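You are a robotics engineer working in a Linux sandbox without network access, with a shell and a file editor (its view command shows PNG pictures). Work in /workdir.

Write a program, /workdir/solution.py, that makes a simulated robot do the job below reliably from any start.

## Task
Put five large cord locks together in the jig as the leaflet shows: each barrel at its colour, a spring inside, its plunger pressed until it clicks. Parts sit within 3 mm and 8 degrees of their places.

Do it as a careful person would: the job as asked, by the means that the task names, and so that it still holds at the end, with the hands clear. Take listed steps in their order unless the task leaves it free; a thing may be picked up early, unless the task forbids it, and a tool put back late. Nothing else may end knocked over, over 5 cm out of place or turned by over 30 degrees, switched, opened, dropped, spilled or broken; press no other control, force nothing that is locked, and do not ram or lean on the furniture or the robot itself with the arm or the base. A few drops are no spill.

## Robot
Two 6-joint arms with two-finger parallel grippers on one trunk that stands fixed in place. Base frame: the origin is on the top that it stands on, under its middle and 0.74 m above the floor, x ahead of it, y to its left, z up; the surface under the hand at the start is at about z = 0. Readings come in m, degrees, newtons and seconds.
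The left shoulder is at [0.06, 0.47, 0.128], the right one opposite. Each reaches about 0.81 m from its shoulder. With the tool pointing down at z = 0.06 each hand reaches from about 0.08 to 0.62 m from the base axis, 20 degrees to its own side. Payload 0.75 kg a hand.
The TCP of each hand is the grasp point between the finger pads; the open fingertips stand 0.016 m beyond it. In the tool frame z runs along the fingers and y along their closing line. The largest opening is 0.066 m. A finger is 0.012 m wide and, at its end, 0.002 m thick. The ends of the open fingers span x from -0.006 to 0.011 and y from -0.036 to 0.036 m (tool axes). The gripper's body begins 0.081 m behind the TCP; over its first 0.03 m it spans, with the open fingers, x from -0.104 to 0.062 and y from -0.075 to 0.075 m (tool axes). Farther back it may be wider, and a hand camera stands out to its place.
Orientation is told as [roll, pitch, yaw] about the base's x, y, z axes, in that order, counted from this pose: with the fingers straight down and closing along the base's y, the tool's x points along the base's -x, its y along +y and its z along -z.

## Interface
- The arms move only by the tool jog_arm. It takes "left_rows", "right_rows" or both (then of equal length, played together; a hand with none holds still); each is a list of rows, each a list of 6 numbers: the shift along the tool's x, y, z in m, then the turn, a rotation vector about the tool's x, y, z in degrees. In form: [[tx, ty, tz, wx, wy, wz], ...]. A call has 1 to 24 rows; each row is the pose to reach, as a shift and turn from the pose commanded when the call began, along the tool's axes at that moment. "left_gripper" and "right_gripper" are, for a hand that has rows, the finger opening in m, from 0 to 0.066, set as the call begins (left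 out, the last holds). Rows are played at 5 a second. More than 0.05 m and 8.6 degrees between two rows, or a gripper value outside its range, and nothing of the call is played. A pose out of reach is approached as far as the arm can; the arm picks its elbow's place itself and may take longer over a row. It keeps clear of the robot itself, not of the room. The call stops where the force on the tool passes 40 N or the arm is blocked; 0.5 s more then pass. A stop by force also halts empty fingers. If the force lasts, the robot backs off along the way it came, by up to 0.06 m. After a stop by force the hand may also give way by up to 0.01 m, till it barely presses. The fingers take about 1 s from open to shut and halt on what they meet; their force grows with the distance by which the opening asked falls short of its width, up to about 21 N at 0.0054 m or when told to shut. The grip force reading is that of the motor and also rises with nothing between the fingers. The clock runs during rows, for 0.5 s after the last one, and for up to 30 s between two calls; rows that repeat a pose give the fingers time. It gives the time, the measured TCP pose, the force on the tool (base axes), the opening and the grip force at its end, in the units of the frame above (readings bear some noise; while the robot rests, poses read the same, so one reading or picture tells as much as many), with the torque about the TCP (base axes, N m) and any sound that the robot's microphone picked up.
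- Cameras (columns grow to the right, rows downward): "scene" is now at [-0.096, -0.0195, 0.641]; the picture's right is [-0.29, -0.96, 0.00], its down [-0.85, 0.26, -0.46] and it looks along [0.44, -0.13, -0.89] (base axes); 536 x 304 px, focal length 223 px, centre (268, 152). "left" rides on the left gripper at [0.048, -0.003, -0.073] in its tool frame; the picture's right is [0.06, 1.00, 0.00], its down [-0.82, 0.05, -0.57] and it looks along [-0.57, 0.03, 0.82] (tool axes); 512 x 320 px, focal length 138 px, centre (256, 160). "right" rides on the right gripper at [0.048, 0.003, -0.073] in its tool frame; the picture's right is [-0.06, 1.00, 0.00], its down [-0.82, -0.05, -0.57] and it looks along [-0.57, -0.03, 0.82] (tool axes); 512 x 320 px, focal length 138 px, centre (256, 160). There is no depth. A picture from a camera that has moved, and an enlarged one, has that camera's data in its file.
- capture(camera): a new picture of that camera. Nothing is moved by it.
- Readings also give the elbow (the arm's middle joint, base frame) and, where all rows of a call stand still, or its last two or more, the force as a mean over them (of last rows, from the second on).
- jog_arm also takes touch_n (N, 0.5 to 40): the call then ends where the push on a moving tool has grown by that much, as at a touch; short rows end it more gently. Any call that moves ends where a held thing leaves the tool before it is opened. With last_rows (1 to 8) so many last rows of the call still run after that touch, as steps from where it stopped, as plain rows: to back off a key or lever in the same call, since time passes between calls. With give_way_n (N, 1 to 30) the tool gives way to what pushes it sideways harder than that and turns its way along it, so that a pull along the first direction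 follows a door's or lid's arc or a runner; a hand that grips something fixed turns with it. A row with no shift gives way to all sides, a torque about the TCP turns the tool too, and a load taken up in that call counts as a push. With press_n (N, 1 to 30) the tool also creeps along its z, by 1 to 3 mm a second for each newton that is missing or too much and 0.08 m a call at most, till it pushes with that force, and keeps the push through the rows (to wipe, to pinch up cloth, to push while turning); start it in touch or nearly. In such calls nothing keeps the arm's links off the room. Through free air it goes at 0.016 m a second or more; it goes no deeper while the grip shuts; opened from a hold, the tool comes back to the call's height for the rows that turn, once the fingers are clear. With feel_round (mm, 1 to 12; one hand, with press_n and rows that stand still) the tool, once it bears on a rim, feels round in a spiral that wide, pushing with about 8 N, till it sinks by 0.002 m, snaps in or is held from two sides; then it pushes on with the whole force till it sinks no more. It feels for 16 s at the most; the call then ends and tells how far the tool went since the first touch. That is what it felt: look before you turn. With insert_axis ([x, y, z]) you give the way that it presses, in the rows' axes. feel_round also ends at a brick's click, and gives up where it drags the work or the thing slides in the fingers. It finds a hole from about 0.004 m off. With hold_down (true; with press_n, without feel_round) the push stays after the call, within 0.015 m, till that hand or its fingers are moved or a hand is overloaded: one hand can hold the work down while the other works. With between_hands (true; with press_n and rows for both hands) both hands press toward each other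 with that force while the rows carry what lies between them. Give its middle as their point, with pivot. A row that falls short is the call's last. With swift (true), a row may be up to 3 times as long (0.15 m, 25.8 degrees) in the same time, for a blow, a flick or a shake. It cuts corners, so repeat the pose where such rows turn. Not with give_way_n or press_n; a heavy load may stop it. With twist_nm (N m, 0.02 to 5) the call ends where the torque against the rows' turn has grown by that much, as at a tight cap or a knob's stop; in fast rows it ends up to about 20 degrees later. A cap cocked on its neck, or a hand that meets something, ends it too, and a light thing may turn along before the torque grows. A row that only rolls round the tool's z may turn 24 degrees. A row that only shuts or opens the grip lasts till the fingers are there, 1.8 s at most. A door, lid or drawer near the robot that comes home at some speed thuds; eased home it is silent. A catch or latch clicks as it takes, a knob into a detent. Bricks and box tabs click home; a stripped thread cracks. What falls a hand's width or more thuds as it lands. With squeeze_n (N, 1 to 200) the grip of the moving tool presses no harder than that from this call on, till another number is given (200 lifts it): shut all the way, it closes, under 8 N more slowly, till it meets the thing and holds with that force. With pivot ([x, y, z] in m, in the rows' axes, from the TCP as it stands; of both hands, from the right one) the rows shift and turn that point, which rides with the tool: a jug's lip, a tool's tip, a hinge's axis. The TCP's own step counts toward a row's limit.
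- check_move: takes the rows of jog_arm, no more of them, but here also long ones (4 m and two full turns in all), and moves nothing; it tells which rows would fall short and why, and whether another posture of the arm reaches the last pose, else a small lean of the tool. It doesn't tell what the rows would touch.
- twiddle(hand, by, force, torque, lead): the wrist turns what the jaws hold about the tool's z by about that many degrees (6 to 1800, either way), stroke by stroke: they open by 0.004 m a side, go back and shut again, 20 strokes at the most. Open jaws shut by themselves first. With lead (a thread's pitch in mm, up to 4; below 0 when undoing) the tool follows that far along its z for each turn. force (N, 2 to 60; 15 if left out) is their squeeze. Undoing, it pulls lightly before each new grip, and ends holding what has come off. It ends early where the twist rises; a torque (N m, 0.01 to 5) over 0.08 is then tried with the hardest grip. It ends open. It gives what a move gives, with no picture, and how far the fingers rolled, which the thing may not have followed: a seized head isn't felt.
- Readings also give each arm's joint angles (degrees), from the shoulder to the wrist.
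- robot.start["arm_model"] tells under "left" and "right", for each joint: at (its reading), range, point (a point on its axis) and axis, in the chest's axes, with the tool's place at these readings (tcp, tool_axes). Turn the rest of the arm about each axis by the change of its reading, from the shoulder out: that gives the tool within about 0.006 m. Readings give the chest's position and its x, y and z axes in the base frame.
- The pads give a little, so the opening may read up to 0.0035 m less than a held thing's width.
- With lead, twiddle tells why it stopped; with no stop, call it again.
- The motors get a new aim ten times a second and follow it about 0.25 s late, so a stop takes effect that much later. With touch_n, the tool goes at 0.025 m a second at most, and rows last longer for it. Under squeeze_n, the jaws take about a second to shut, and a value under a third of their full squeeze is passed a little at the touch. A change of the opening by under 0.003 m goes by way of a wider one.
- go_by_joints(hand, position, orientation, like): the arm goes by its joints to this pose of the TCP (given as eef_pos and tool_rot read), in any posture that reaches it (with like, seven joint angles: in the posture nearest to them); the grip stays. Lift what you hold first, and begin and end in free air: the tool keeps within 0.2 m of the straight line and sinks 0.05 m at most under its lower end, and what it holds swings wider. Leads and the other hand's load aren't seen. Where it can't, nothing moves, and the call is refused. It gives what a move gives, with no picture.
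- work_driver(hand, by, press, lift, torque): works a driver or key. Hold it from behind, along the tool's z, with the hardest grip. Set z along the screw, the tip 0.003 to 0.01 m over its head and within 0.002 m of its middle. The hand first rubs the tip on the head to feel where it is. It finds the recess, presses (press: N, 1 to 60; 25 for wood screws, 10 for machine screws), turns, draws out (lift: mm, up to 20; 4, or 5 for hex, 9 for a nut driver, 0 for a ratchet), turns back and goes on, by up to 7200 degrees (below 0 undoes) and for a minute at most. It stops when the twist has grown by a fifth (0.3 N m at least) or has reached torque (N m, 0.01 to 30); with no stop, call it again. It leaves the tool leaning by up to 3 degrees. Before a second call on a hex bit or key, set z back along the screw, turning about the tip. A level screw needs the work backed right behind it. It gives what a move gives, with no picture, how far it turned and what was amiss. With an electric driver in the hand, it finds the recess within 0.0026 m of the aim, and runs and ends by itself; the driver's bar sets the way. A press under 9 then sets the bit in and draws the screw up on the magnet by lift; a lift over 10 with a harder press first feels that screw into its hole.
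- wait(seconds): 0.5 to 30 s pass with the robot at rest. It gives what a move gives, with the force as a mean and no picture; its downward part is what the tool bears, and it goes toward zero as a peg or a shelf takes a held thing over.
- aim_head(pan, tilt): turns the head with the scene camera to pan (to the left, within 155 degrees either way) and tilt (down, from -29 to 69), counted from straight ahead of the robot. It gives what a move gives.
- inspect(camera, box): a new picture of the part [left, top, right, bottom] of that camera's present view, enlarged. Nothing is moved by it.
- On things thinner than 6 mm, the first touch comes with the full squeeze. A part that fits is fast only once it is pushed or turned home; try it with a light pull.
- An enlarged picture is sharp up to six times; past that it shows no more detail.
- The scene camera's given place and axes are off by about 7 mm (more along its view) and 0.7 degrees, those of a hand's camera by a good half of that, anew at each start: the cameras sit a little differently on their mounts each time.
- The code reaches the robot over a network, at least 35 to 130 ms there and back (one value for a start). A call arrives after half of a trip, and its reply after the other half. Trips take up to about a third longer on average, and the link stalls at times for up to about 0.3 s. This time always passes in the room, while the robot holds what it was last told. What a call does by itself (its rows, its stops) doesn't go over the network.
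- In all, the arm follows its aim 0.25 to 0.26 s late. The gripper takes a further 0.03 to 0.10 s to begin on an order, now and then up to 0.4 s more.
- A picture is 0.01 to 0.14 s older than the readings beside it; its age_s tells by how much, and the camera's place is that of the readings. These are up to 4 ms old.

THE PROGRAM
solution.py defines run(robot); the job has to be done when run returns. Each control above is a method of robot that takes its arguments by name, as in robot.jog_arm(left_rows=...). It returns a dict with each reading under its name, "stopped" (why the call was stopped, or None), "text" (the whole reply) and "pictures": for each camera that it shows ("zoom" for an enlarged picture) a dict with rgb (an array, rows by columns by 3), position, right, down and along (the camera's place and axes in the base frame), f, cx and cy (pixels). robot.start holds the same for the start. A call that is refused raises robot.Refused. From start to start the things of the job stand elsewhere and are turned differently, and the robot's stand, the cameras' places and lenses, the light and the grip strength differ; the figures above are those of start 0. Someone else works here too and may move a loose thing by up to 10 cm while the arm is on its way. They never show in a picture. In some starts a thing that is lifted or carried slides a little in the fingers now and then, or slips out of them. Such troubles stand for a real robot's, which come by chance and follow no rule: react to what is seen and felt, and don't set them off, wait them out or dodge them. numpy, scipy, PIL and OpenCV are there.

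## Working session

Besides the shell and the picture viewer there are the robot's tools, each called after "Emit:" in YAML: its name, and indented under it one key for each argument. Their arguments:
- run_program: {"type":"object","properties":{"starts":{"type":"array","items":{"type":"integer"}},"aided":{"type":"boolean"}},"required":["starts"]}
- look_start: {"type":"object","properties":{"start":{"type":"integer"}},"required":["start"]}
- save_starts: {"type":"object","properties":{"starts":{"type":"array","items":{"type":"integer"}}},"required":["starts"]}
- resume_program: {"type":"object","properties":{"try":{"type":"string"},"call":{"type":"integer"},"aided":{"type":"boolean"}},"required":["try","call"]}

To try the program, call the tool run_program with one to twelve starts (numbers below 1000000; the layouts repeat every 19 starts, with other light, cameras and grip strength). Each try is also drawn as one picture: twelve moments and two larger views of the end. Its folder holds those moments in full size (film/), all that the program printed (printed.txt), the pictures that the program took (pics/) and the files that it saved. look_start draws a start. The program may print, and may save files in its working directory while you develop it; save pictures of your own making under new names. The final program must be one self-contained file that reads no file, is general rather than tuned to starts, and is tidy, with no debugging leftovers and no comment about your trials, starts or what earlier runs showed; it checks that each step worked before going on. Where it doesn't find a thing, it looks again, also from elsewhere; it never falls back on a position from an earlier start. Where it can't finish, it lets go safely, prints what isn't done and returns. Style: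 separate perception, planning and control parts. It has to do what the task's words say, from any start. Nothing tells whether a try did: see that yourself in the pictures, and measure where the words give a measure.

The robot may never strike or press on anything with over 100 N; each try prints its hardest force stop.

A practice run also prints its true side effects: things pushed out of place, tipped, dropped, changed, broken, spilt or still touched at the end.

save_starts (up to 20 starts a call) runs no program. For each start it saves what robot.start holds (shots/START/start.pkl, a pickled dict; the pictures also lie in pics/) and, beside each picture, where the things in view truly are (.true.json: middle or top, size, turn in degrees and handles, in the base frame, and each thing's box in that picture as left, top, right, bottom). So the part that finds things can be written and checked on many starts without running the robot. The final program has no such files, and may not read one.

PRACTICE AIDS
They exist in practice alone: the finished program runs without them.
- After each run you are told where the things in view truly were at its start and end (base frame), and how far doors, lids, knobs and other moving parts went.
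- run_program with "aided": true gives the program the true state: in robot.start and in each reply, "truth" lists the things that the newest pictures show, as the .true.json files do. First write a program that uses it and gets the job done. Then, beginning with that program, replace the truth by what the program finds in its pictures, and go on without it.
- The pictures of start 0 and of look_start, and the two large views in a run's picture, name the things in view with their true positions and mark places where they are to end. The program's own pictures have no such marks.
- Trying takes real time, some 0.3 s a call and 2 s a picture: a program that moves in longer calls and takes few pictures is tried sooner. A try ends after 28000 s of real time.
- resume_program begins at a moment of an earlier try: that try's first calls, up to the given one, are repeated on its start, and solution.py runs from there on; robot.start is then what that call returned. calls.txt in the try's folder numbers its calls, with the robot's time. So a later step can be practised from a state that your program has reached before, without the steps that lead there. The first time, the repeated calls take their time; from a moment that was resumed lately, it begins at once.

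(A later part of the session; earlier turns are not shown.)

```bash
cd /workdir; cat src/30_view.py src/35_calib.py src/40_find.py
```

```text
# ----------------------------------------------------------------------------------
# Perception: fitting shapes to the edges in a picture
# ----------------------------------------------------------------------------------

def camera_pose(picture):
    axes = np.array([picture[name] for name in ("right", "down", "along")]).T
    return pose(picture["position"], Rotation.from_matrix(axes).as_matrix())


class View:
    """A picture with its camera: `read` is where the robot puts it, `place` where it is."""

    def __init__(self, picture, rig, joints=None, read=None):
        self.rgb, self.f = np.asarray(picture["rgb"]), picture["f"]
        self.centre = np.array([picture["cx"], picture["cy"]]) - 0.5
        self.size = np.array(self.rgb.shape[1::-1])
        self.rig, self.joints = rig, joints
        self.read = camera_pose(picture) if read is None else read
        self.tone = cv2.GaussianBlur(16 * np.sqrt(self.rgb.astype(np.float32) + 8), (0, 0), 0.8)
        self.covered = np.zeros(self.rgb.shape[:2], np.uint8)
        self.update()

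    def update(self):
        self.place = self.rig.place(self.read, self.joints)
        self.back = inverse(self.place)

    def part(self, pixel, reach):
        """The same view, cut down to the surroundings of a pixel."""
        low = np.clip(np.round(pixel - reach), 0, self.size - 8).astype(int)
        high = np.clip(np.round(pixel + reach), low + 8, self.size).astype(int)
        part, window = copy.copy(self), (slice(low[1], high[1]), slice(low[0], high[0]))
        part.rgb, part.tone, part.covered = self.rgb[window], self.tone[window], self.covered[window]
        part.centre, part.size = self.centre - low, high - low
        return part

    def pixels(self, points):
        local = carry(self.back, points)
        return local[..., :2] / np.maximum(local[..., 2:], MM) * self.f + self.centre

    def ground(self, pixels, z=0.0):
        """Where the sight lines of these pixels come down to the height z."""
        slopes = (np.asarray(pixels) - self.centre) / self.f
        rays = np.insert(slopes, 2, 1.0, axis=-1) @ self.place[:3, :3].T
        eye = self.place[:3, 3]
        return eye + rays * (z - eye[2]) / np.minimum(rays[..., 2:], -1e-3)

    def scale(self, T):
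        """Pixels to a metre at this pose."""
        return self.f / norm(T[:3, 3] - self.place[:3, 3])

    def box(self, points, margin):
        """The part of the picture that holds these points, at most six times enlarged."""
        pixels = np.clip(self.pixels(points), 0, self.size)
        pad = margin * self.scale(pose(np.mean(points, 0)))
        low, high = pixels.min(0) - pad, pixels.max(0) + pad
        size = self.size * np.clip(((high - low) / self.size).max(), 1 / 6, 1)
        corner = np.clip((low + high - size) / 2, 0, self.size - size)
        return np.round(np.r_[corner, corner + size]).astype(int).tolist()

    def hull(self, points):
        """The outline of that part of a convex lump which lies before the camera."""
        depths = carry(self.back, points)[:, 2] - 10 * MM
        ahead, behind = depths > 0, depths <= 0
        shares = depths[ahead, None] / (depths[ahead, None] - depths[behind])
        cuts = points[ahead, None] + shares[..., None] * (points[behind] - points[ahead, None])
        corners = self.pixels(np.concatenate([points[ahead], cuts.reshape(-1, 3)]))
        return cv2.convexHull(np.round(corners).astype(np.int32)) if ahead.any() else None

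    def cover(self, shape, T, margin=1.0 * MM):
        """Leave out what lies behind this shape."""
        width = int(min(2 * margin * self.scale(T) + 3, 60))
        for lump in shape.lumps:
            hull = self.hull(carry(T, lump))
            if hull is not None:
                cv2.fillConvexPoly(self.covered, hull, 1)
                cv2.polylines(self.covered, [hull], True, 1, width)

    def cover_all_but(self, points):
        window = cv2.fillConvexPoly(np.zeros_like(self.covered), self.hull(points), 1)
        self.covered[cv2.erode(window, np.ones((5, 5))) == 0] = 1

    def shows(self, pixels):
        inside = ((pixels > 3) & (pixels < self.size - 4)).all(-1)
        index = np.where(inside[..., None], pixels + 0.5, 0).astype(int)
        return inside & (self.covered[index[..., 1], index[..., 0]] == 0)

    def sample(self, image, pixels):
        grid = pixels.astype(np.float32).reshape(len(pixels), -1, 2)
        values = cv2.remap(image, grid, None, cv2.INTER_LINEAR, borderMode=cv2.BORDER_REPLICATE)
        return values.reshape(*pixels.shape[:-1], -1)

    def contrast(self, points):
        """How much the tones at these points differ."""
        tones = self.sample(self.tone, self.pixels(points))
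        return np.percentile(norm(tones - np.median(tones, 0)), 85)

    def outline(self, shape, T):
        """The edge points of a shape that face the camera, their pixels and their normals."""
        seen = shape.seen(carry(inverse(T), self.place[:3, 3]))
        points = shape.points[seen]
        pixels = self.pixels(carry(T, points))
        tangents = unit(self.pixels(carry(T, points + 1e-4 * shape.tangents[seen])) - pixels)
        return points, pixels, tangents[:, ::-1] * (1, -1)

    def steps(self, pixels, normals, reach):
        """The steps in colour along each normal: how far off they lie, and how strong."""
        offsets = np.arange(-reach - 1, reach + 1.01, 0.5)
        across = offsets[None, :, None, None] * normals[:, None, None]
        along = np.array([-2.0, 0, 2])[:, None] * (normals[:, ::-1] * (-1, 1))[:, None, None]
        profile = self.sample(self.tone, pixels[:, None, None] + across + along).mean(2)
        slope = norm(profile[:, 2:] - profile[:, :-2])
        a, b, c = slope[:, :-2], slope[:, 1:-1], slope[:, 2:]
        peak = (b > a) & (b >= c)
        where = offsets[2:-2] + 0.25 * (a - c) / np.minimum(a - 2 * b + c, -1e-6)
        return np.where(peak, where, 0), np.where(peak, b, 0)

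    def motion(self, T, points, normals):
        """How fast edge points move along their normals as the pose is nudged."""
        local = carry(self.back @ T, points)
        depth = local[:, 2:]
        push = np.c_[normals, -(normals * local[:, :2] / depth).sum(1)] * self.f / depth
        push = push @ (self.back @ T)[:3, :3]
        return np.c_[push, np.cross(points, push)]


class Fit(NamedTuple):
    shape: Shape
    pose: np.ndarray
    quality: float
    covariance: np.ndarray


def fit(view, shape, guess, slack, blurs=(4, 2.5, 1.5, 1), start=None, faint=5.0):
    """Pull a shape onto the picture's edges; slack tells how far it may be from the guess."""
    T, prior = guess if start is None else start, np.diag(slack ** -2.0)
    for blur in blurs:
        points, pixels, normals = view.outline(shape, T)
        shown = view.shows(pixels)
        if shown.sum() < 12:
            return Fit(shape, guess, 0.0, np.diag(slack ** 2))
        points, pixels, normals = points[shown], pixels[shown], normals[shown]
        where, strength = view.steps(pixels, normals, int(3 * blur + 1))
        strength = strength ** 2 / (strength ** 2 + faint ** 2)
        for _ in range(6):
            gaps = where - ((view.pixels(carry(T, points)) - pixels) * normals).sum(1)[:, None]
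            match = strength * np.exp(-0.5 * (gaps / blur) ** 2)
            total = match.sum(1)
            weight = total / (total + 0.2) * min(1, 100 / len(points)) / blur ** 4
            gap = (match * gaps).sum(1) / (total + 1e-9)
            J = view.motion(T, points, normals)
            H = J.T @ (J * weight[:, None]) + prior
            T = T @ nudge(np.linalg.solve(H, J.T @ (weight * gap) - prior @ difference(guess, T)))
    return Fit(shape, T, match.max(1).mean(), np.linalg.inv(H))


def edge_maps(tone, blur, faint):
    """For eight directions, how near each pixel is to an edge of that direction."""
    gx, gy = cv2.Sobel(tone, cv2.CV_32F, 1, 0) / 8, cv2.Sobel(tone, cv2.CV_32F, 0, 1) / 8
    xx, xy, yy = (cv2.GaussianBlur(v.sum(2), (0, 0), 1.0) for v in (gx * gx, gx * gy, gy * gy))
    disc = cv2.getStructuringElement(cv2.MORPH_ELLIPSE, (2 * int(blur) + 1,) * 2)
    maps = []
    for angle in np.arange(8) * np.pi / 4:
        power = np.maximum((xx - yy) * np.cos(angle) + 2 * xy * np.sin(angle), 0)
        edge = power / (power + faint ** 2) * (power / (xx + yy + 1e-6)) ** 2
        maps.append(cv2.GaussianBlur(cv2.dilate(edge.astype(np.float32), disc), (0, 0), blur / 2))
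    return np.array(maps)


def search(view, shape, starts, reach, slack, blur=3.0, faint=5.0, keep=3, loyalty=0.0):
    """Slide a shape from each start over a grid that reaches so far; the best fit.

    The fit that stays at the first start is favoured by the loyalty.
    """
    step = 1.5 * blur / view.scale(starts[0])
    extent = norm(shape.points).max() + max(reach)
    if view.size.max() > 600:
        view = view.part(view.pixels(starts[0][:3, 3]), 1.3 * extent * view.scale(starts[0]))
    maps = edge_maps(view.tone, blur, faint)
    counts = np.ceil(np.array(reach) / (step * np.array([1, 1, 2]))).astype(int)
    axes = [np.linspace(-r, r, 2 * n + 1) for r, n in zip(reach, counts)]
    shifts = np.stack(np.meshgrid(*axes), -1).reshape(-1, 3)
    found = []
    for T in starts:
        points, _, normals = view.outline(shape, T)
        every = slice(None, None, len(points) // 120 + 1)
        ways = np.round(np.arctan2(normals[every, 1], normals[every, 0]) * 8 / np.pi).astype(int) % 8
        pixels = view.pixels(carry(T, points[every]) + shifts[:, None])
        shown = view.shows(pixels)
        index = np.where(shown[..., None], pixels + 0.5, 0).astype(int)
        scores = np.where(shown, maps[ways, index[..., 1], index[..., 0]], 0.2).mean(1)
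        found.append((scores.max(), pose(shifts[scores.argmax()]) @ T))
    found.sort(key=lambda item: -item[0])
    blurs = (1.3 * blur, blur, (blur + 1) / 2, 1.3, 1)
    fits = [fit(view, shape, T, slack, blurs, faint=faint) for _, T in found[:keep]]
    stay = fit(view, shape, starts[0], slack, blurs[1:], faint=faint)
    return max(fits + [stay], key=lambda f: f.quality + loyalty * (f is stay))


def fan(widest, step):
    """Angles to both sides at about this step, the middle one first."""
    return np.array(sorted(np.linspace(-widest, widest, 2 * int(np.ceil(widest / step)) + 1), key=abs))


def turned(T, angles):
    """The pose turned about the vertical by each of these degrees."""
    return [pose(T[:3, 3], turn((0, 0, a * DEG)) @ T[:3, :3]) for a in angles]


# ----------------------------------------------------------------------------------
# Perception: where the cameras and the hands truly are
# ----------------------------------------------------------------------------------

class Chain:
    """The six joints of an arm, from the robot's own model of it."""

    def __init__(self, start, side):
        model = start["arm_model"][side]
        self.used = [i for i, (low, high) in enumerate(model["range"]) if high > low]
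        self.home, self.limits = (np.array(model[key])[self.used] * DEG for key in ("at", "range"))
        self.points = np.array(model["point"])[self.used] + start["chest position"]
        self.axes = unit(np.array(model["axis"])[self.used])
        axes = Rotation.from_matrix(np.array(model["tool_axes"]).T).as_matrix()
        self.tool = pose(np.add(model["tcp"], start["chest position"]), axes)
        self.shoulder = self.points[1]

    def walk(self, joints):
        """The tool's pose, and each joint's point and axis."""
        R, shift, points, axes = np.eye(3), np.zeros(3), [], []
        for point, axis, angle in zip(self.points, self.axes, joints - self.home):
            points.append(R @ point + shift)
            axes.append(R @ axis)
            R = R @ turn(axis * angle)
            shift = points[-1] - R @ point
        return pose(shift, R) @ self.tool, np.array(points), np.array(axes)

    def forward(self, joints):
        return self.walk(joints)[0]

    def jacobian(self, joints):
        T, points, axes = self.walk(joints)
        return T, np.c_[np.cross(axes, T[:3, 3] - points), axes].T

    def solve(self, target, joints=None):
        """The joint angles for a pose of the tool, or None."""
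        if joints is None:
            joints = self.home.copy()
            now, then = (T[:2, 3] - self.shoulder[:2] for T in (self.tool, target))
            swing = wrap(np.arctan2(then[1], then[0]) - np.arctan2(now[1], now[0]))
            joints[0] += swing * self.axes[0, 2]
            joints[5] += wrap(yaw_of(target) - yaw_of(self.tool) - swing) * np.sign(self.axes[5, 2])
        for _ in range(40):
            T, J = self.jacobian(joints)
            gap = np.r_[target[:3, 3] - T[:3, 3], turn_vector(target[:3, :3] @ T[:3, :3].T)]
            if abs(gap).max() < 1e-6:
                return wrap(joints)
            step = np.linalg.solve(J.T @ J + 1e-7 * np.eye(6), J.T @ gap)
            joints = joints + step * min(1, 0.3 / abs(step).max())
            joints[2] = max(joints[2], self.limits[2, 0])
        return None

    def room(self, joints):
        """How far each joint is from its nearer limit; nothing if the pose has no solution."""
        if joints is None:
            return np.zeros(6)
        return np.minimum(joints - self.limits[:, 0], self.limits[:, 1] - joints)

    def levers(self, joints):
        """About how hard the arm's own weight turns each joint."""
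        T, points, axes = self.walk(joints)
        masses = np.array([points[2], (points[2] + points[4]) / 2, (points[4] + T[:3, 3]) / 2])
        borne = np.array([[1, 1, 1], [1, 1, 1], [0, 1, 1], [0, 0, 1], [0, 0, 1], [0, 0, 0]])
        arms = ((borne * (0.25, 0.35, 0.4))[..., None] * (masses - points[:, None])).sum(1)
        return axes[:, 1] * arms[:, 0] - axes[:, 0] * arms[:, 1]


class Rig:
    """A camera's flaws: how it sits and, on an arm, the joints' offsets and their sag."""

    def __init__(self, chain=None):
        self.chain = chain
        if chain is None:
            slack = spread((7, 7, 12), 0.8)
        else:
            slack = np.r_[spread((3, 3, 6), 0.6), np.full(6, 2.5 * DEG), np.full(4, 5 * DEG)]
        self.flaws, self.expected = np.zeros(len(slack)), np.zeros(len(slack))
        self.trust = np.diag(slack ** -2.0)

    def offsets(self, joints, flaws=None):
        flaws = self.flaws if flaws is None else flaws
        return flaws[6:12] + np.r_[0, flaws[12:], 0] * self.chain.levers(joints)

    def correction(self, joints, flaws=None):
        """What leads from a pose as read to the true one."""
        true = self.chain.forward(joints + self.offsets(joints, flaws))
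        return true @ inverse(self.chain.forward(joints))

    def place(self, read, joints, flaws=None):
        flaws = self.flaws if flaws is None else flaws
        seated = read @ nudge(flaws[:6])
        return seated if self.chain is None else self.correction(joints, flaws) @ seated

    def seat(self, mount, seen, covariance):
        """Take in where the camera has seen its own fingers."""
        J = np.array([difference(np.eye(4), mount @ nudge(d) @ inverse(mount))
                      for d in 1e-5 * np.eye(6)]) / 1e-5
        trust = J @ np.linalg.inv(covariance + np.diag(spread(0.2, 0.2) ** 2)) @ J.T
        pull = self.trust[:6, :6] @ self.expected[:6] + trust @ difference(mount, inverse(seen))
        self.trust[:6, :6] += trust
        self.expected[:6] = self.flaws[:6] = np.linalg.solve(self.trust[:6, :6], pull)


class Sighting:
    """How a camera saw something that stands on the table at an x, y and yaw."""

    def __init__(self, view, landmark, found, values):
        self.rig, self.read, self.joints = view.rig, view.read, view.joints
        self.landmark, self.seen = landmark, view.back @ found.pose
        self.oblong = found.shape is not SPRING
        covariance = 2 * found.covariance + np.diag(spread(0.3, 0.15) ** 2)
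        self.weight = np.linalg.inv(np.linalg.cholesky(covariance))
        changed = [self.misfit(values + d) for d in 1e-5 * np.eye(len(values))]
        self.slopes = (np.array(changed) - self.misfit(values)) / 1e-5

    def misfit(self, values):
        seen = self.rig.place(self.read, self.joints, values[3:]) @ self.seen
        yaw = yaw_of(seen) + wrap(values[2] - yaw_of(seen), np.pi) * self.oblong
        return self.weight @ difference(seen, flat(values[0], values[1], 0, yaw))


class Calibration:
    """Finds the flaws that make all sightings agree on things standing on the table."""

    def __init__(self, rigs):
        self.rigs, self.sightings, self.landmarks = rigs, [], {}

    def record(self, view, landmark, found):
        seen = np.r_[found.pose[:2, 3], yaw_of(found.pose)]
        self.landmarks.setdefault(landmark, seen)
        self.sightings.append(Sighting(view, landmark, found, np.r_[seen, view.rig.flaws]))

    def add(self, view, landmark, found):
        """Learn from a fit, and give its pose as it then stands."""
        self.record(view, landmark, found)
        self.solve()
        view.update()
        return self.latest(landmark)

    def latest(self, landmark):
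        """Where the last sighting puts a thing, by all that is known now."""
        s = [s for s in self.sightings if s.landmark is landmark][-1]
        return s.rig.place(s.read, s.joints) @ s.seen

    def solve(self, rounds=5):
        blocks = {**{rig: rig.flaws for rig in self.rigs}, **self.landmarks}
        ends = np.cumsum([len(block) for block in blocks.values()])
        slots = {key: np.arange(end - len(blocks[key]), end) for key, end in zip(blocks, ends)}
        for _ in range(rounds):
            H, pull = np.eye(ends[-1]), np.zeros(ends[-1])
            for rig in self.rigs:
                H[np.ix_(slots[rig], slots[rig])] += rig.trust
                pull[slots[rig]] += rig.trust @ (rig.expected - rig.flaws)
            for s in self.sightings:
                slot = np.r_[slots[s.landmark], slots[s.rig]]
                misfit = s.misfit(np.r_[blocks[s.landmark], s.rig.flaws])
                belief = 1 / np.sqrt(1 + misfit @ misfit / 9)
                H[np.ix_(slot, slot)] += belief * s.slopes @ s.slopes.T
                pull[slot] -= belief * s.slopes @ misfit
            step = np.linalg.solve(H, pull)
            for key, block in blocks.items():
                block += step[slots[key]]


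# ----------------------------------------------------------------------------------
# Perception: finding the things on the table
# ----------------------------------------------------------------------------------

# Log ratios red to green and green to blue, less those of the table. Metal counts as white.
TINTS = {"red": (0.85, -0.35), "yellow": (0.05, 0.75), "green": (-0.7, 0.05),
         "blue": (-0.65, -0.8), "white": (-0.17, -0.26)}
TABLE = np.array([(x, y, 0) for x in np.linspace(0.08, 0.45, 20) for y in np.linspace(-0.35, 0.35, 30)])


def chroma(rgb):
    logs = np.log(cv2.GaussianBlur(rgb, (0, 0), 1.0).astype(np.float32) + 12)
    return logs[..., :2] - logs[..., 1:]


def colour_names(tints):
    """For each tint the index of its colour, or -1 for the table."""
    references = np.array([TINTS[colour] for colour in COLOURS], np.float32)
    along = tints @ unit(references).T
    best = along.argmax(-1)
    strength = along.max(-1) / norm(references)[best]
    white = COLOURS.index("white")
    best = np.where((best == COLOURS.index("blue")) & (strength < 0.6), white, best)
    best = np.where((best == white) & (along[..., white] > 0.62), COLOURS.index("blue"), best)
    return np.where(along.max(-1) > np.where(best == white, 0.13, 0.33), best, -1)


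def silhouette(view, shape, T, window):
    mask = np.zeros(view.covered[window].shape, np.uint8)
    for lump in shape.lumps:
        corners = view.pixels(carry(T, lump)) - (window[1].start, window[0].start)
        cv2.fillConvexPoly(mask, cv2.convexHull(np.round(corners * 8).astype(np.int32)), 1, shift=3)
    return mask


def disc(size):
    return cv2.getStructuringElement(cv2.MORPH_ELLIPSE, (int(size) | 1,) * 2)


def filling(view, shape, T, mask):
    """How much better a mask fills a shape's silhouette than the band round it."""
    band = 4 * MM * view.scale(T)
    corners = view.pixels(carry(T, shape.corners))
    low = np.clip(corners.min(0) - band, 0, view.size - 2).astype(int)
    high = np.clip(corners.max(0) + band, low + 1, view.size).astype(int)
    window = slice(low[1], high[1]), slice(low[0], high[0])
    inside, free = silhouette(view, shape, T, window), view.covered[window] == 0
    round_it = cv2.dilate(inside, disc(2 * band)) - cv2.dilate(inside, disc(band / 2))
    within, outside = (mask[window][(area > 0) & free] for area in (inside, round_it))
    return within.sum() / max(len(within), 0.5 * inside.sum(), 1) - outside.sum() / max(len(outside), 1)


def tint_at(view, points):
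    """The tint that most of these points have, or None if they don't show."""
    pixels = view.pixels(points)
    pixels = pixels[view.shows(pixels)]
    return np.median(view.sample(chroma(view.rgb), pixels), 0) if len(pixels) else None


def colour_gaps(tint):
    """How unlike each of the five colours a tint is."""
    references = np.array([TINTS[colour] for colour in COLOURS])
    shares = np.clip(references @ tint / norm(references) ** 2, 0.6, 2.5)
    return norm(tint - shares[:, None] * references)


class Survey:
    """Finds things anywhere in a view of the table, first by colour and then by shape."""

    CELL = 4 * MM
    GRID = np.stack(np.meshgrid(np.arange(-0.12, 0.7, CELL), np.arange(-0.62, 0.62, CELL)), -1)

    def __init__(self, view):
        self.view, self.tint = view, tint_at(view, TABLE)
        self.names = colour_names(chroma(view.rgb) - self.tint)
        self.slack = spread((10, 10, 2), (1, 1, 10))

    def plan(self, z, mask):
        """A mask of the picture, laid out on the level at this height; 1 where it doesn't show."""
        pixels = self.view.pixels(np.insert(self.GRID, 2, z, -1))
        inside = ((pixels > 0) & (pixels < self.view.size)).all(-1)
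        return np.where(inside, self.view.sample(mask.astype(np.float32), pixels)[..., 0], 1)

    def block(self, shape):
        """The jig or the plate: the long thing that this shape fits best."""
        cell, (*half, top) = self.CELL, shape.lumps[0].max(0)
        other = self.plan(top, self.names >= 0)
        offsets, peaks = np.stack(np.meshgrid(*[np.arange(-36, 37) * cell] * 2), -1), []
        for yaw in np.arange(0, 180, 4) * DEG:
            outside = (abs(offsets @ turn((0, 0, yaw))[:2, :2]) - half).max(-1)
            inner, rim = outside < 0, (outside > cell) & (outside < 4 * cell)
            score = cv2.filter2D(other, -1, (inner / inner.sum() - rim / rim.sum()).astype(np.float32))
            best = (score == cv2.dilate(score, disc(15))) & (score > 0.3)
            for row, column in np.argwhere(best[12:-12, 30:-30]) + (12, 30):
                peaks.append((score[row, column], flat(*self.GRID[row, column], 0, yaw)))
        places = []
        for _, T in sorted(peaks, key=lambda peak: -peak[0]):
            if all(norm(T[:2, 3] - P[:2, 3]) > 0.03 for P in places):
                places.append(T)
        fits = [search(self.view, shape, turned(T, way + fan(3, 1)), (0.014, 0.014, 0),
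                       spread((10, 10, 10), (1, 1, 3)), keep=2) for T in places[:5] for way in (0, 180)]
        return max((f for f in fits if f.quality > 0.38), key=lambda f: f.quality, default=None)

    def tab_colours(self, plate):
        """The colours of the plate's tabs, from its small hole to its large one."""
        patches = [carry(plate, oblong(5, 2, PLATE_TOP, x, -18.3) * MM) for x in POCKETS]
        gaps = np.array([colour_gaps(tint_at(self.view, patch) - self.tint) for patch in patches])
        order = min(itertools.permutations(range(5)), key=lambda p: gaps[range(5), p].sum())
        return [COLOURS[i] for i in order]

    def backdrop(self):
        """For each row of the grid, the x at which the leaflet or the wall begins."""
        filled = cv2.morphologyEx(self.plan(0, self.names >= 0), cv2.MORPH_CLOSE, np.ones((3, 3)))
        large = cv2.morphologyEx(cv2.medianBlur(filled, 5), cv2.MORPH_OPEN, np.ones((25, 25)))
        ahead = (large > 0.5) & (self.GRID[..., 0] > 0.25)
        return cv2.erode(np.where(ahead, self.GRID[..., 0], 1.0).min(1), np.ones((9, 1))).ravel()

    def clutter(self):
        """The points of the table that bear something which is not covered in the view."""
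        strange = (self.names >= 0) & (self.view.covered == 0)
        return self.GRID[cv2.erode(self.plan(0, strange), np.ones((2, 2))) > 0.5]

    def spots(self, mask, size):
        """The places where a patch of about this size stands out of a mask."""
        pixels = size * self.view.scale(pose(self.view.ground(self.view.size / 2)))
        inner, outer = (cv2.GaussianBlur(mask, (0, 0), pixels * s) for s in (0.3, 0.8))
        score = inner - outer
        peaks = (score == cv2.dilate(score, disc(pixels))) & (score > 0.22) & (inner > 0.5)
        return [pixel for pixel in np.argwhere(peaks)[:, ::-1]
                if (abs(self.view.ground(pixel)[:2] - (0.28, 0)) < (0.34, 0.6)).all()]

    def identify(self, shape, mask, pixel):
        T = flat(*self.view.ground(pixel, shape.size[2] / 2)[:2])
        view = self.view.part(pixel, 45 * MM * self.view.scale(T))
        starts = turned(T, [0] if shape is SPRING else range(0, 180, 15))
        found = search(view, shape, starts, (7 * MM, 7 * MM, 0), self.slack, blur=1.5)
        return found._replace(quality=found.quality * filling(self.view, shape, found.pose, mask))

    def parts(self, colour, shapes):
        """The best way to account for these shapes among the patches of one colour."""
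        mask = ((self.names == COLOURS.index(colour)) & (self.view.covered == 0)).astype(np.float32)
        finds = [self.identify(shape, mask, pixel) for shape in set(shapes)
                 for pixel in self.spots(mask, shape.size[0] + 1 * MM)]
        finds = sorted((f for f in finds if f.quality > 0.3), key=lambda f: -f.quality)

        def gather(first):
            chosen = []
            for f in [first] + finds:
                room = sum(c.shape is f.shape for c in chosen) < shapes.count(f.shape)
                if room and all(norm(f.pose[:2, 3] - c.pose[:2, 3]) > 13 * MM for c in chosen):
                    chosen.append(f)
            return chosen
        return max(map(gather, finds), key=lambda fs: sum(f.quality for f in fs), default=[])
```

```bash
cd /workdir; cat src/45_bench.py
```

```text
# ----------------------------------------------------------------------------------
# Perception: what is known of the bench, and the pictures that keep it true
# ----------------------------------------------------------------------------------

class Thing:
    """A thing of the job: where it is, and where in the jig it belongs (in millimetres)."""

    def __init__(self, shape, colour=None, seat=(0, 0, 0)):
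        self.shape, self.colour, self.seat = shape, colour, np.array(seat) * MM
        self.pose, self.flaw, self.tries = None, None, 0
        self.in_jig = self.clicked = self.done = False
        self.renew()

    def renew(self):
        """Earlier sightings no longer tell where it is."""
        self.landmark = object()

    def __str__(self):
        if self.shape is SPRING:
            return f"spring for the {self.colour} lock"
        return f"{self.colour or ''} {self.shape.name}".strip()


def panorama(robot, camera, rig, joints=None):
    """Three quarters of a camera's view, enlarged and pieced together; of a hand's, the upper ones."""
    height, width = robot.start["pictures"][camera]["rgb"].shape[:2]
    w, h = width // 4, height // 4
    top = h // 2 if joints is None else 0
    tiles = [[robot.inspect(camera=camera, box=[x, y, x + w, y + h])["pictures"]["zoom"]
              for x in range(0, 4 * w, w)] for y in range(top, 3 * h, h)]
    rgb = np.vstack([np.hstack([tile["rgb"] for tile in row]) for row in tiles])
    return View({**tiles[0][0], "rgb": rgb}, rig, joints)


class Bench:
    """Keeps track of the jig and the parts."""

    def __init__(self, robot, arms):
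        self.robot, self.rig = robot, Rig()
        self.calibration = Calibration([self.rig] + [arm.rig for arm in arms])
        self.jig, self.plate = Thing(BASE), Thing(PLATE, seat=(0, -ROW, BASE_TOP))
        self.parts = [self.plate]
        self.backdrop = self.clutter = None

    def add_locks(self, colours):
        for shape, z in ((BARREL, 0), (SPRING, SPRING_SEAT), (PLUNGER, PLUNGER_SEAT)):
            self.parts += [Thing(shape, colour, (x, 0, BASE_TOP + z))
                           for colour, x in zip(colours, POCKETS)]

    def mate(self, thing, shape):
        """The part of this shape that belongs to the same lock."""
        return next(part for part in self.parts if part.shape is shape and part.colour == thing.colour)

    def assembly(self, shown=lambda thing: True):
        """The jig with what stands in it, showing the edges of some of these things."""
        things = [part for part in self.parts if part.in_jig and part.shape is not SPRING]
        members = [(BASE, np.zeros(3))] + [(thing.shape, thing.seat) for thing in things]
        return Assembly(members, [i for i, thing in enumerate([self.jig] + things) if shown(thing)])

    def record(self, thing, in_jig):
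        thing.in_jig, thing.done, thing.pose = in_jig, False, None
        self.jig.shape = self.assembly()

    def standing(self):
        return [thing for thing in [self.jig] + self.parts if thing.pose is not None]

    def scene(self, pan, tilt):
        self.robot.aim_head(pan=pan, tilt=tilt)
        self.robot.wait(seconds=1)
        return panorama(self.robot, "scene", self.rig)

    def survey(self, view):
        """Go over a view of the whole table for the jig and for all parts that are not in it."""
        survey = Survey(view)
        for thing in (self.jig, self.plate):
            if not thing.in_jig:
                found = survey.block(thing.shape)
                if found is None:
                    raise Trouble(f"the {thing} isn't in sight")
                thing.renew()
                seen = self.calibration.add(view, thing.landmark, found)
                thing.pose = levelled(seen)
                if thing is self.plate and len(self.parts) == 1:
                    self.add_locks(survey.tab_colours(seen))
                view.cover(thing.shape, seen)
        self.place_parts(survey, [part for part in self.parts[1:] if not part.in_jig])
        self.clutter = survey.clutter()
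        if self.backdrop is None:
            self.backdrop = survey.backdrop()

    def seek(self, view):
        """Go over a further view for the parts that are still missing."""
        pixels = np.stack(np.meshgrid(*map(np.arange, view.size)), -1)
        view.covered[self.room_ahead(view.ground(pixels)) < 0] = 1
        for thing in self.standing():
            view.cover(thing.shape, thing.pose, 4 * MM)
        self.place_parts(Survey(view), [p for p in self.parts[1:] if not p.in_jig and p.pose is None])

    def room_ahead(self, points):
        """How far these points are in front of the leaflet or the wall."""
        return np.interp(points[..., 1], Survey.GRID[:, 0, 1], self.backdrop) - points[..., 0]

    def overview(self, arm):
        view = panorama(self.robot, arm.side, arm.rig, arm.joints)
        view.cover(fingers_shape(arm.width), arm.tool)
        return view

    def place_parts(self, survey, parts):
        for colour in COLOURS:
            group = [p for p in parts if ("white" if p.shape is SPRING else p.colour) == colour]
            finds = survey.parts(colour, [part.shape for part in group])
            finds.sort(key=lambda f: (inverse(self.jig.pose) @ f.pose)[0, 3])
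            for part in group:
                find = next((f for f in finds if f.shape is part.shape), None)
                finds = [f for f in finds if f is not find]
                part.pose = None
                part.renew()
                if find is not None:
                    part.pose = levelled(find.pose)
                    rough = find.covariance + np.diag(spread(1, 3) ** 2)
                    self.calibration.record(survey.view, part.landmark, find._replace(covariance=rough))
                    survey.view.cover(part.shape, find.pose, 5 * MM)

    def refresh(self):
        """Bring all places up to date with the calibration."""
        for thing in self.standing():
            if thing.landmark in self.calibration.landmarks:
                x, y, yaw = self.calibration.landmarks[thing.landmark]
                thing.pose = flat(x, y, 0, yaw_of(thing.pose) + wrap(yaw - yaw_of(thing.pose), np.pi))

    def look(self, arm, points, margin):
        """A picture from a hand's camera, enlarged round these points, its fingers left out."""
        view = View(arm.lens, arm.rig, arm.joints, arm.read @ arm.mount)
        reply = self.robot.inspect(camera=arm.side, box=view.box(points, margin))
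        view = View(reply["pictures"]["zoom"], arm.rig, arm.joints, view.read)
        view.cover(fingers_shape(arm.width), arm.tool, 0.5 * MM)
        return view

    def see_fingers(self, arm):
        """Measure how a camera sits on its hand, and the table's tint in its pictures."""
        fingers = fingers_shape(arm.width)
        view = self.look(arm, carry(arm.tool, fingers.points), 20 * MM)
        view.covered[:] = 0
        found = search(view, fingers, [arm.tool], (0.01, 0.01, 0.014), spread((4, 4, 6), 0.6), 3, 8)
        if found.quality < 0.6:
            raise Trouble(f"the {arm.side} camera doesn't show its fingers")
        arm.rig.seat(arm.mount, view.back @ found.pose, found.covariance)

    def see_block(self, arm, thing, reach, tilt, focus=None):
        """Measure the jig or the plate, which lies at most so far from where it was."""
        points = thing.shape.corners if focus is None else focus
        view = self.look(arm, carry(thing.pose, points), reach)
        if arm.load:
            view.cover(arm.load.shape, arm.tool @ arm.held)
        angle = reach / 0.2 / DEG
        starts = turned(thing.pose, fan(angle, 2))
        slack = spread(np.array([1, 1, 0.6]) * reach / MM, (tilt, tilt, angle))
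        found = search(view, thing.shape, starts, (reach, reach, reach / 2), slack, 4, 8)
        if found.quality < 0.42:
            raise Trouble(f"the {thing} isn't where it was")
        thing.pose = self.calibration.add(view, thing.landmark, found)

    def confirm_jig(self, arm):
        """Check that the jig has stayed where this hand last saw it."""
        jig = self.jig
        jig.pose = self.calibration.latest(jig.landmark)
        view = self.look(arm, carry(jig.pose, jig.shape.corners), 5 * MM)
        view.cover(arm.load.shape, arm.tool @ arm.held)
        found = search(view, jig.shape, [jig.pose], (0, 0, 0), spread(1.5, 0.5), 3, 8)
        if found.quality < 0.4:
            raise Trouble(f"the {jig} isn't where it was")

    def see_loose(self, arm, part, reach):
        """Measure a part on the table, which stands at most so far from where it was."""
        if part.shape is PLATE:
            return self.see_block(arm, part, reach, 1)
        view = self.look(arm, carry(part.pose, part.shape.corners), reach + 4 * MM)
        angles = [0] if part.shape is SPRING else fan(84 if reach > 10 * MM else 12, 6)
        slack = spread((10, 10, 1.5), (0.6, 0.6, 1 if part.shape is SPRING else 8))
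        found = search(view, part.shape, turned(part.pose, angles), (reach, reach, 0), slack, 4, 4)
        if found.quality < 0.4:
            raise Trouble(f"the {part} isn't where it was")
        part.pose = self.calibration.add(view, part.landmark, found)

    def see_load(self, arm):
        """Measure how the part sits in the fingers."""
        shape, guess = arm.load.shape, arm.tool @ arm.held
        if not arm.holds(shape):
            raise Trouble(f"the {arm.load} has slipped out of the fingers")
        view = self.look(arm, carry(guess, shape.corners), 7 * MM)
        if shape is SPRING:
            found = search(view, shape, [guess], (1.5 * MM, 1.5 * MM, 8 * MM),
                           spread((0.7, 0.7, 2), 0.6), 2, 4, loyalty=0.04)
        else:
            starts = [arm.tool @ swung(angle) @ arm.held for angle in fan(12, 6)]
            found = search(view, shape, starts, (3 * MM, 3 * MM, 7 * MM),
                           spread((1.5, 1, 2), (1, 3, 2)), 4, 4, loyalty=0.12)
        if found.quality < 0.33:
            raise Trouble(f"the {arm.load} doesn't show in the fingers")
        arm.held = inverse(arm.tool) @ found.pose

    def see_place(self, arm, thing):
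        """Look at a part's place: the view, and the jig's pose as its other members give it."""
        view = self.look(arm, carry(self.jig.pose, self.surroundings(thing)), 8 * MM)
        others = self.assembly(lambda other: other is not thing)
        found = search(view, others, turned(self.jig.pose, fan(2, 2)), (10 * MM, 10 * MM, 5 * MM),
                       spread(5, (0.7, 0.7, 2)), 4, 8)
        if found.quality < 0.4:
            raise Trouble(f"the {self.jig} isn't where it was")
        self.jig.pose = found.pose
        return view, found.pose

    def see_seated(self, arm, thing):
        """Measure a part that has been left in the jig, and give how far it is off its seat."""
        view, T = self.see_place(arm, thing)
        found = search(view, self.assembly(lambda other: other is thing), [T], (MM, MM, 14 * MM),
                       spread((1, 1, 4), (1, 1, 0.5)), 3, 4, loyalty=0.05)
        ends = thing.seat + oblong(thing.shape.size[0] / 2 * (thing.shape is PLATE), 0, 0)
        gap = (carry(inverse(T) @ found.pose, ends) - ends)[:, 2].max()
        if found.quality < 0.4 or gap < -5 * MM:
            self.record(thing, thing.shape is PLATE or thing.clicked)
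            raise Trouble(f"the {thing} doesn't show in its place")
        thing.pose = found.pose @ pose(thing.seat)
        return gap

    def see_spring(self, arm, spring):
        """Which way along the jig a spring leans in its barrel, seen from above: -1, 0 or 1."""
        view, T = self.see_place(arm, spring)
        view.cover_all_but(carry(T, oval(10.9, 7.9, RIM - 1, POWER, spring.seat[0] / MM) * MM))
        seat, qualities = T @ pose(spring.seat), {}
        for lean in (0, -1, 1):
            cocked = pose((-2 * MM * lean, 0, 5 * MM * abs(lean)), turn((0, 30 * DEG * lean, 0)))
            qualities[lean] = search(view, SPRING, [seat @ cocked], (MM, MM, 0), spread(1, 3), 2, 3).quality
        rings = np.concatenate([oval(r, r, SPRING_TOP) for r in (1, 2, 3, 4, 4.5, 5)]) * MM
        if max(qualities.values()) < 0.75 and view.contrast(carry(seat, rings)) < 60:
            self.record(spring, False)
            raise Trouble(f"the {spring} isn't in its barrel")
        return max(qualities, key=lambda lean: qualities[lean] + 0.06 * abs(lean))

    @staticmethod
    def surroundings(thing):
        """Points of the jig round a part's place."""
        if thing.shape is PLATE:
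            return BASE.corners
        return np.concatenate([oblong(0.04, 0.03, z * MM, *thing.seat[:2]) for z in (BASE_TOP, RIM)])
```

```bash
cd /workdir; cat src/50_control.py src/60_plan.py
```

```text
# ----------------------------------------------------------------------------------
# Control: an arm with soft joints
# ----------------------------------------------------------------------------------

DOWN = pose(rotation=np.diag([-1.0, 1.0, -1.0]))
WIDEST = 0.066


class Link:
    """The robot's controls; a call that is refused counts as a step that did not work."""

    def __init__(self, robot):
        self.robot, self.start = robot, robot.start

    def __getattr__(self, control):
        def call(**arguments):
            try:
                return getattr(self.robot, control)(**arguments)
            except self.robot.Refused as refusal:
                raise Trouble(f"{control} was refused: {refusal}") from None
        return call


class Arm:
    """Moves a hand to true poses, allowing for the arm's flaws, its sag and its friction."""

    RETREAT = np.array([0.8, -3.0, -1.5, 1.2, 1.4, 1.2]) * DEG
    LIFTING = np.array([0, -1.7, -1.0, 0, 1.0, 0]) * DEG
    FIRM = 12.0

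    def __init__(self, robot, side):
        self.robot, self.side = robot, side
        self.chain = Chain(robot.start, side)
        self.rig = Rig(self.chain)
        self.load = self.held = self.origin = None
        self.note(robot.start)
        self.command, self.adrift = self.read, True
        self.lead, self.stretched = np.zeros(6), False
        self.lens = robot.start["pictures"][side]
        self.mount = inverse(self.read) @ camera_pose(self.lens)

    def note(self, reply):
        angles = Rotation.from_euler("xyz", reply[self.side + "_tool_rot"], degrees=True)
        self.read = pose(reply[self.side + "_eef_pos"], angles.as_matrix()) @ DOWN
        self.joints = np.array(reply[self.side + "_joint angles"])[self.chain.used] * DEG
        self.width = reply[self.side + "_grip_width"]
        self.force = np.array(reply[self.side + "_wrist_force"])
        self.reply, sounds = reply, str(reply.get("heard"))
        if self.load and ("snap" in sounds or "click" in sounds or "pop" in sounds):
            self.load.clicked = "pop" not in sounds

    @property
    def tool(self):
        return self.rig.correction(self.joints) @ self.read

    def holds(self, shape):
        """Whether the fingers stand as far apart as a part of this shape keeps them."""
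        return -4.5 * MM < self.width - shape.size[1] < 2 * MM

    def joints_for(self, target, near=None):
        """The joint readings at which the tool truly has this pose."""
        joints = self.chain.solve(target, near)
        if joints is None:
            raise Trouble(f"the {self.side} arm can't reach that far")
        return joints - self.rig.offsets(joints)

    def aimed(self):
        """The joint angles of the present command."""
        joints = self.chain.solve(self.command, self.joints)
        return self.joints if joints is None else joints

    def play(self, way, opening=None, **options):
        """Command these joint angles in turn."""
        path = [self.command]
        for T in map(self.chain.forward, way):
            begin = path[-1]
            step = difference(begin, T)
            count = int(max(norm(step[:3]) / 0.045, norm(step[3:]) / (8 * DEG))) + 1
            path += [between(begin, T, (i + 1) / count) for i in range(count)]
        if opening is not None:
            options[self.side + "_gripper"] = opening
        for first in range(1, len(path), 24):
            piece = path[first:first + 24]
            rows = [difference(self.command, T) / (1, 1, 1, DEG, DEG, DEG) for T in piece]
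            options[self.side + "_rows"] = np.round(rows, 6).tolist()
            self.note(self.robot.jog_arm(**options))
            self.command = piece[-1]
            if self.reply["stopped"] or "out of reach" in self.reply["text"]:
                self.command, self.adrift = self.read, True
                raise Trouble(self.reply["stopped"] or f"the {self.side} arm fell short")

    def line(self, begin, goal, step=0.04):
        """Joint angles along a straight line, with the wrist turning the way that it can."""
        a, b = (self.chain.forward(joints)[:3, 3] for joints in (begin, goal))
        count = int(max(norm(b - a) / step, abs(goal - begin).max() / (7.5 * DEG))) + 1
        way = []
        for share in np.arange(1, count) / count:
            joints = begin + share * (goal - begin)
            T = pose(a + share * (b - a), self.chain.forward(joints)[:3, :3])
            straight = self.chain.solve(T, joints)
            way.append(joints if straight is None or abs(straight - joints).max() > 1 else straight)
        return way + [goal]

    def route(self, goal):
        """A line from the present command, bent out where the hand would come near the trunk."""
        begin = self.aimed()
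        way = self.line(begin, goal)
        nearest = min(way, key=lambda joints: trunk_gap(self.chain.forward(joints)))
        T = self.chain.forward(nearest)
        if nearest is not goal and trunk_gap(T) < 0.045:
            via = self.chain.solve(pose((0.08, 0, 0)) @ T, nearest)
            if via is not None:
                return self.line(begin, via) + self.line(via, goal)
        return way

    def move(self, target):
        way = self.route(self.joints_for(target))
        self.play(way + way[-1:])

    def prepare(self, target):
        """Get ready to work at another place. Far out, the shoulder rises as the tool sinks."""
        J = self.chain.jacobian(self.joints_for(raised(target, 8 * MM)))[1]
        self.stretched = np.linalg.solve(J, np.eye(6)[2])[1] > 0
        self.lead = self.LIFTING * np.eye(6)[1] * self.stretched

    def land(self, target, run=0.0, **options):
        """Come down so far onto a pose, each joint turning as it will go on to, so that friction repeats."""
        high, goal = (self.joints_for(T) + self.lead for T in (raised(target, run), target))
        J, back = self.chain.jacobian(high)[1], self.RETREAT.copy()
        back[3] *= -np.sign(J[:3, 0] @ J[:3, 3])
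        if self.stretched:
            back[1] *= -1
            back[2] += (15 * MM - J[2] @ back) / J[2, 2]
        way = self.route(high + back) + [high + back / 2, high + back / 5]
        self.play(way + self.line(way[-1], goal, 8 * MM) + [goal], **options)

    def learn(self, target, gain):
        tool = self.tool
        gap = np.r_[target[:3, 3] - tool[:3, 3], turn_vector(target[:3, :3] @ tool[:3, :3].T)]
        J = self.chain.jacobian(self.joints + self.rig.offsets(self.joints))[1]
        self.lead = np.clip(self.lead + gain * np.linalg.solve(J, gap), -6 * DEG, 6 * DEG)

    def miss(self, target, points):
        """How far sideways these points of the tool are from their places at this pose."""
        gaps = carry(self.tool, points) - carry(target, points)
        return max(norm(gaps[:, :2]).max(), abs(gaps[:, 2]).max() / 3)

    def settle(self, target, points, within, run=0.0, tries=8):
        """Land until these points of the tool are that near their places; false if they never are."""
        for attempt in range(tries):
            self.land(target, run)
            miss = self.miss(target, points)
            if miss < within:
                return True
            self.learn(target, 1.0 if miss > 2.5 * MM and attempt < 2 else 0.6)
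        return False

    def glide(self, target, lead=None, step=4 * MM):
        """Go slowly on to a near pose; the command keeps its present lead unless one is given."""
        begin = self.aimed()
        goal = self.joints_for(target, begin) + (begin - self.joints if lead is None else lead)
        self.play(self.line(begin, goal, step) + [goal])

    def excess(self, target):
        return self.tool[2, 3] - target[2, 3]

    def sink(self, target):
        """Go straight down to a pose's height by halves: a joint that sticks makes the tool overshoot."""
        for _ in range(5):
            excess = self.excess(target)
            if excess < 0.7 * MM or self.force[2] > self.FIRM:
                break
            left = excess / 2 if excess > 6 * MM else 0
            self.glide(raised(self.tool, left - excess))
            if self.excess(target) > left + 0.7 * (excess - left) > 2 * MM:
                break

    def push(self, target):
        """Bear down by one more small step, straight toward a pose."""
        self.glide(raised(target, self.excess(target) - 3 * MM))

    def ease(self):
        """Stop bearing down."""
        if self.force[2] > self.FIRM / 2:
            self.glide(self.tool, self.lead)

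    def wiggle(self, radius):
        """Circle about the present command, so that a part on a chamfer can slip in."""
        middle = self.aimed()
        circle = [pose((radius * np.cos(t), radius * np.sin(t), 0)) for t in np.arange(14) * np.pi / 6]
        self.play([self.chain.solve(T @ self.command, middle) for T in circle] + [middle] * 2)

    def lift(self, target):
        """Go up to a pose: straight, or else drawing back toward the shoulder."""
        inward = np.r_[unit(self.chain.shoulder[:2] - target[:2, 3]), 0]
        poses = [pose(inward * back) @ target for back in np.arange(0, 0.1, 0.01)]
        poses = (T for T in poses if self.chain.room(self.chain.solve(T))[2] > 8 * DEG)
        self.glide(next(poses, target), self.LIFTING, 12 * MM)
        if self.adrift:
            self.anchor()

    def grip(self, opening, **options):
        self.play([self.aimed()] * 6, opening, **options)

    def anchor(self):
        """Make the robot's command and the one kept here the same again."""
        angles = Rotation.from_matrix((self.command @ DOWN)[:3, :3]).as_euler("xyz", degrees=True)
        self.note(self.robot.go_by_joints(
            hand=self.side, position=self.command[:3, 3].tolist(), orientation=angles.tolist(),
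            like=list(self.reply[self.side + "_joint angles"])))
        self.adrift = False


# ----------------------------------------------------------------------------------
# Planning: which hand takes a part, and how
# ----------------------------------------------------------------------------------

class Handling(NamedTuple):
    """In millimetres: how deep the fingers take a part, and heights of its foot in the jig."""
    depth: float
    clear: float
    mouth: float
    home: float
    within: float


HANDLING = {
    PLATE: Handling(depth=11, clear=PIN_TOP, mouth=PIN_TOP, home=BASE_TOP, within=1.4),
    BARREL: Handling(depth=12, clear=RIM, mouth=BASE_TOP + PLATE_TOP, home=BASE_TOP, within=0.9),
    SPRING: Handling(depth=7, clear=RIM, mouth=RIM, home=RIM - 6, within=1.0),
    PLUNGER: Handling(depth=11, clear=RIM + 18, mouth=RIM, home=RIM - 14, within=0.9),
}
TIPS = np.array([(x, y, 16) for x in (-2, 8) for y in (-12, 12)]) * MM
CRUISE = 0.09
# Sections of a finger: z, its thickness, and its two edges in x.
FINGER = ((16, 2.4, -2, 8), (10, 5, -4, 9), (4, 7.5, -6, 10), (-6, 12, -10, 12.5), (-18, 17, -14, 15),
          (-32, 23, -20, 18), (-45, 40, -24, 22))


class Plan(NamedTuple):
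    cost: float
    arm: Arm
    start: np.ndarray
    grip: np.ndarray
    spot: np.ndarray = None


def opening_for(shape):
    return shape.size[1] + 13 * MM


def finger_points(opening):
    points = [(x, y, z) for z, thick, back, front in FINGER
              for x in (back, (back + front) / 2, front) for y in (0, thick)]
    points = np.array(points) * MM + (0, opening / 2, 0)
    return np.concatenate([points, points * (1, -1, 1)])


def grips_for(shape):
    """Poses of the tool in a part's frame: across its narrow way, leaning about the closing line."""
    height = shape.size[2] - HANDLING[shape].depth * MM + TIPS[0, 2] - PAD[2]
    return [flat(0, 0, height, yaw) @ DOWN @ pose(rotation=turn((0, lean * DEG, 0))) @ pose(-PAD)
            for yaw in (0, np.pi) for lean in (0, -10, 10, -20, 20, -30, 30)]


def entered(arm):
    """The height of a held part's foot once it is in its place; a spring goes as deep as the fingers let it."""
    if arm.load.shape is SPRING:
        return RIM + 1.5 - carry(inverse(arm.held), TIPS * (1, 0, 1))[:, 2].min() / MM
    return HANDLING[arm.load.shape].mouth - 7.5


def stances(thing):
    """The poses that look the same as the one that a part has."""
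    return turned(thing.pose, range(0, 360, {PLATE: 360, SPRING: 30}.get(thing.shape, 180)))


def aloft(tool, held=None, shape=None):
    """The pose above this one at which the hand and its load clear everything."""
    points = TIPS if held is None else np.concatenate([TIPS, carry(held, shape.corners)])
    return raised(tool, max(CRUISE - carry(tool, points)[:, 2].min(), 0))


def footprint(shape):
    """Points that cover the table under a shape."""
    a, b = (np.linspace(-half, half, int(half / 0.006) + 2) for half in shape.lumps[0].max(0)[:2])
    return np.array([(x, y, 0) for x in a for y in b])


def gap_to(points, things):
    """How near the points come to the boxes round these things' lumps."""
    gap = np.inf
    for thing in things:
        if norm(points - thing.pose[:3, 3]).min() < norm(thing.shape.corners).max() + 0.06:
            local = carry(inverse(thing.pose), points)
            for lump in thing.shape.lumps:
                beyond = np.maximum(lump.min(0) - local, local - lump.max(0))
                gap = min(gap, norm(np.maximum(beyond, 0)).min())
    return gap


def shortfall(value, enough, unit_step):
    return (max(enough - value, 0) / unit_step) ** 2


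class Planner:
    """Weighs the ways to bring a part to its place."""

    RELAY = 4.0

    def __init__(self, arms, bench):
        self.arms, self.bench = arms, bench

    def posture_cost(self, arm, tool):
        if norm(tool[:2, 3] - arm.chain.shoulder[:2]) > 0.72:
            return np.inf
        joints = arm.chain.solve(tool)
        room = arm.chain.room(joints) / DEG
        if room.min() < 12:
            return np.inf
        body, points = carry(tool, BODY), arm.chain.walk(joints)[1]
        leaflet = (self.bench.room_ahead(body) + body[:, 2] * np.tan(20 * DEG)).min()
        forearm = norm(np.linspace(points[2, :2], points[4, :2], 12)).min()
        return (shortfall(room[2], 56, 12) + shortfall(joints[4] / DEG, 30, 10)
                + shortfall(leaflet, 0.02, 0.008) + shortfall(trunk_gap(tool), 0.07, 0.015)
                + shortfall(forearm, 0.1, 0.015))

    def cost(self, arm, thing, place, grip, crowded=True):
        """How awkward it is to hold a part at a place with this grip."""
        tool = place @ grip
        cost = self.posture_cost(arm, aloft(tool, inverse(grip), thing.shape)) / 2
        if cost == np.inf:
            return cost
        others = [other for other in self.bench.standing() if other is not thing and crowded]
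        gap = gap_to(carry(tool, finger_points(opening_for(thing.shape))), others)
        lean = tilt_of(tool @ DOWN) / (30 * DEG)
        return cost + self.posture_cost(arm, tool) / 2 + shortfall(gap, 0.006, 0.002) + lean ** 2

    def seat_of(self, thing):
        height = HANDLING[thing.shape].home * MM
        return levelled(self.bench.jig.pose) @ pose((*thing.seat[:2], height))

    def free_spots(self, thing):
        """Clear places on the table that both hands reach well: the best poses, with their costs."""
        taken = [carry(other.pose, footprint(other.shape))[:, :2]
                 for other in self.bench.standing() if other is not thing]
        obstacles = KDTree(np.concatenate(taken + [self.bench.clutter]))
        spots, points = [], footprint(thing.shape)
        for x, y in itertools.product(np.arange(0.12, 0.4, 0.02), np.arange(-0.2, 0.21, 0.02)):
            reach = max(norm(arm.chain.shoulder[:2] - (x, y)) for arm in self.arms)
            cost = shortfall(0.48, reach, 0.04) + shortfall(np.hypot(x, y), 0.17, 0.03)
            for spot in turned(flat(x, y), range(0, 360, 30)):
                gap = obstacles.query(carry(spot, points)[:, :2])[0].min()
                spots.append((cost + shortfall(gap, 0.035, 0.012) + shortfall(gap, 0.015, 0.002), spot))
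        return sorted(spots, key=cost_of)[:36]

    def puts(self, thing):
        """Each hand with each grip, and how awkward it is at the part's place in the jig."""
        return [Plan(self.cost(arm, thing, self.seat_of(thing), grip, False), arm, None, grip)
                for arm in self.arms for grip in grips_for(thing.shape)]

    def plan(self, thing):
        """The easiest way: straight into the jig, or first to a spot for another grip."""
        puts = self.puts(thing)
        takes = [min((put._replace(cost=self.cost(put.arm, thing, start, put.grip), start=start)
                      for start in stances(thing)), key=cost_of) for put in puts]
        plans = [take._replace(cost=take.cost + put.cost) for take, put in zip(takes, puts)]
        if min(map(cost_of, plans)) > self.RELAY:
            plans += self.relays(thing, sorted(takes, key=cost_of)[:3], sorted(puts, key=cost_of)[:3])
        best = min(plans, key=cost_of)
        if best.cost == np.inf:
            raise Trouble(f"no hand can bring the {thing} to its place")
        return best

    def relays(self, thing, takes, puts):
        plans = []
        for cost, spot in self.free_spots(thing):
            onward = min(put.cost + self.cost(put.arm, thing, spot, put.grip) for put in puts)
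            for take in takes:
                total = cost + onward + take.cost + self.cost(take.arm, thing, spot, take.grip)
                plans.append(take._replace(cost=total + self.RELAY, spot=spot))
        return plans

    def resting_place(self, arm):
        """Where a hand can best stand the part that it holds."""
        spots = self.free_spots(arm.load) + [(1.0, arm.origin)] * (arm.origin is not None)
        return min(((cost + self.cost(arm, arm.load, spot, inverse(arm.held)), spot)
                    for cost, spot in spots), key=cost_of)[1]

    def viewpoint(self, arm, thing, yaw, lean, roll):
        """A pose from which a hand's camera sees a thing, slanting as much as the reach asks."""
        point = thing.pose[:3, 3] + (0, 0, 0.015)
        outward = point[:2] - arm.chain.shoulder[:2]
        heading = turn((0, 0, np.arctan2(outward[1], outward[0])))
        for slant in np.arange(0, 61, 10) * DEG:
            R = heading @ turn((0, -slant, 0)) @ turn((0, 0, yaw * DEG)) @ DOWN[:3, :3]
            R = R @ turn((0, lean * DEG, 0)) @ turn((roll * DEG, 0, 0))
            tool = pose(point - R @ (0.02, 0, 0.1 / max(-R[2, 2], 0.45)), R)
            if self.posture_cost(arm, tool) < 2:
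                return tool
        return None

    def overhead(self, arm, point):
        """A pose, turned little from the present one, whose camera looks straight down on a point."""
        poses = []
        for yaw, lean in itertools.product((0, -45, 45, -90, 90, 180), range(-30, 31, 10)):
            tool = flat(0, 0, 0, yaw_of(arm.tool @ DOWN) + yaw * DEG) @ DOWN @ swung(lean)
            camera = tool @ arm.mount
            if -camera[2, 2] > np.cos(37 * DEG):
                tool = aloft(pose(np.r_[point[:2] - camera[:2, 3], 0]) @ tool)
                poses.append((self.posture_cost(arm, tool) + abs(yaw) / 90 + abs(lean) / 60, tool))
        return min(poses, key=cost_of)[1]


def cost_of(plan):
    return plan[0]
```

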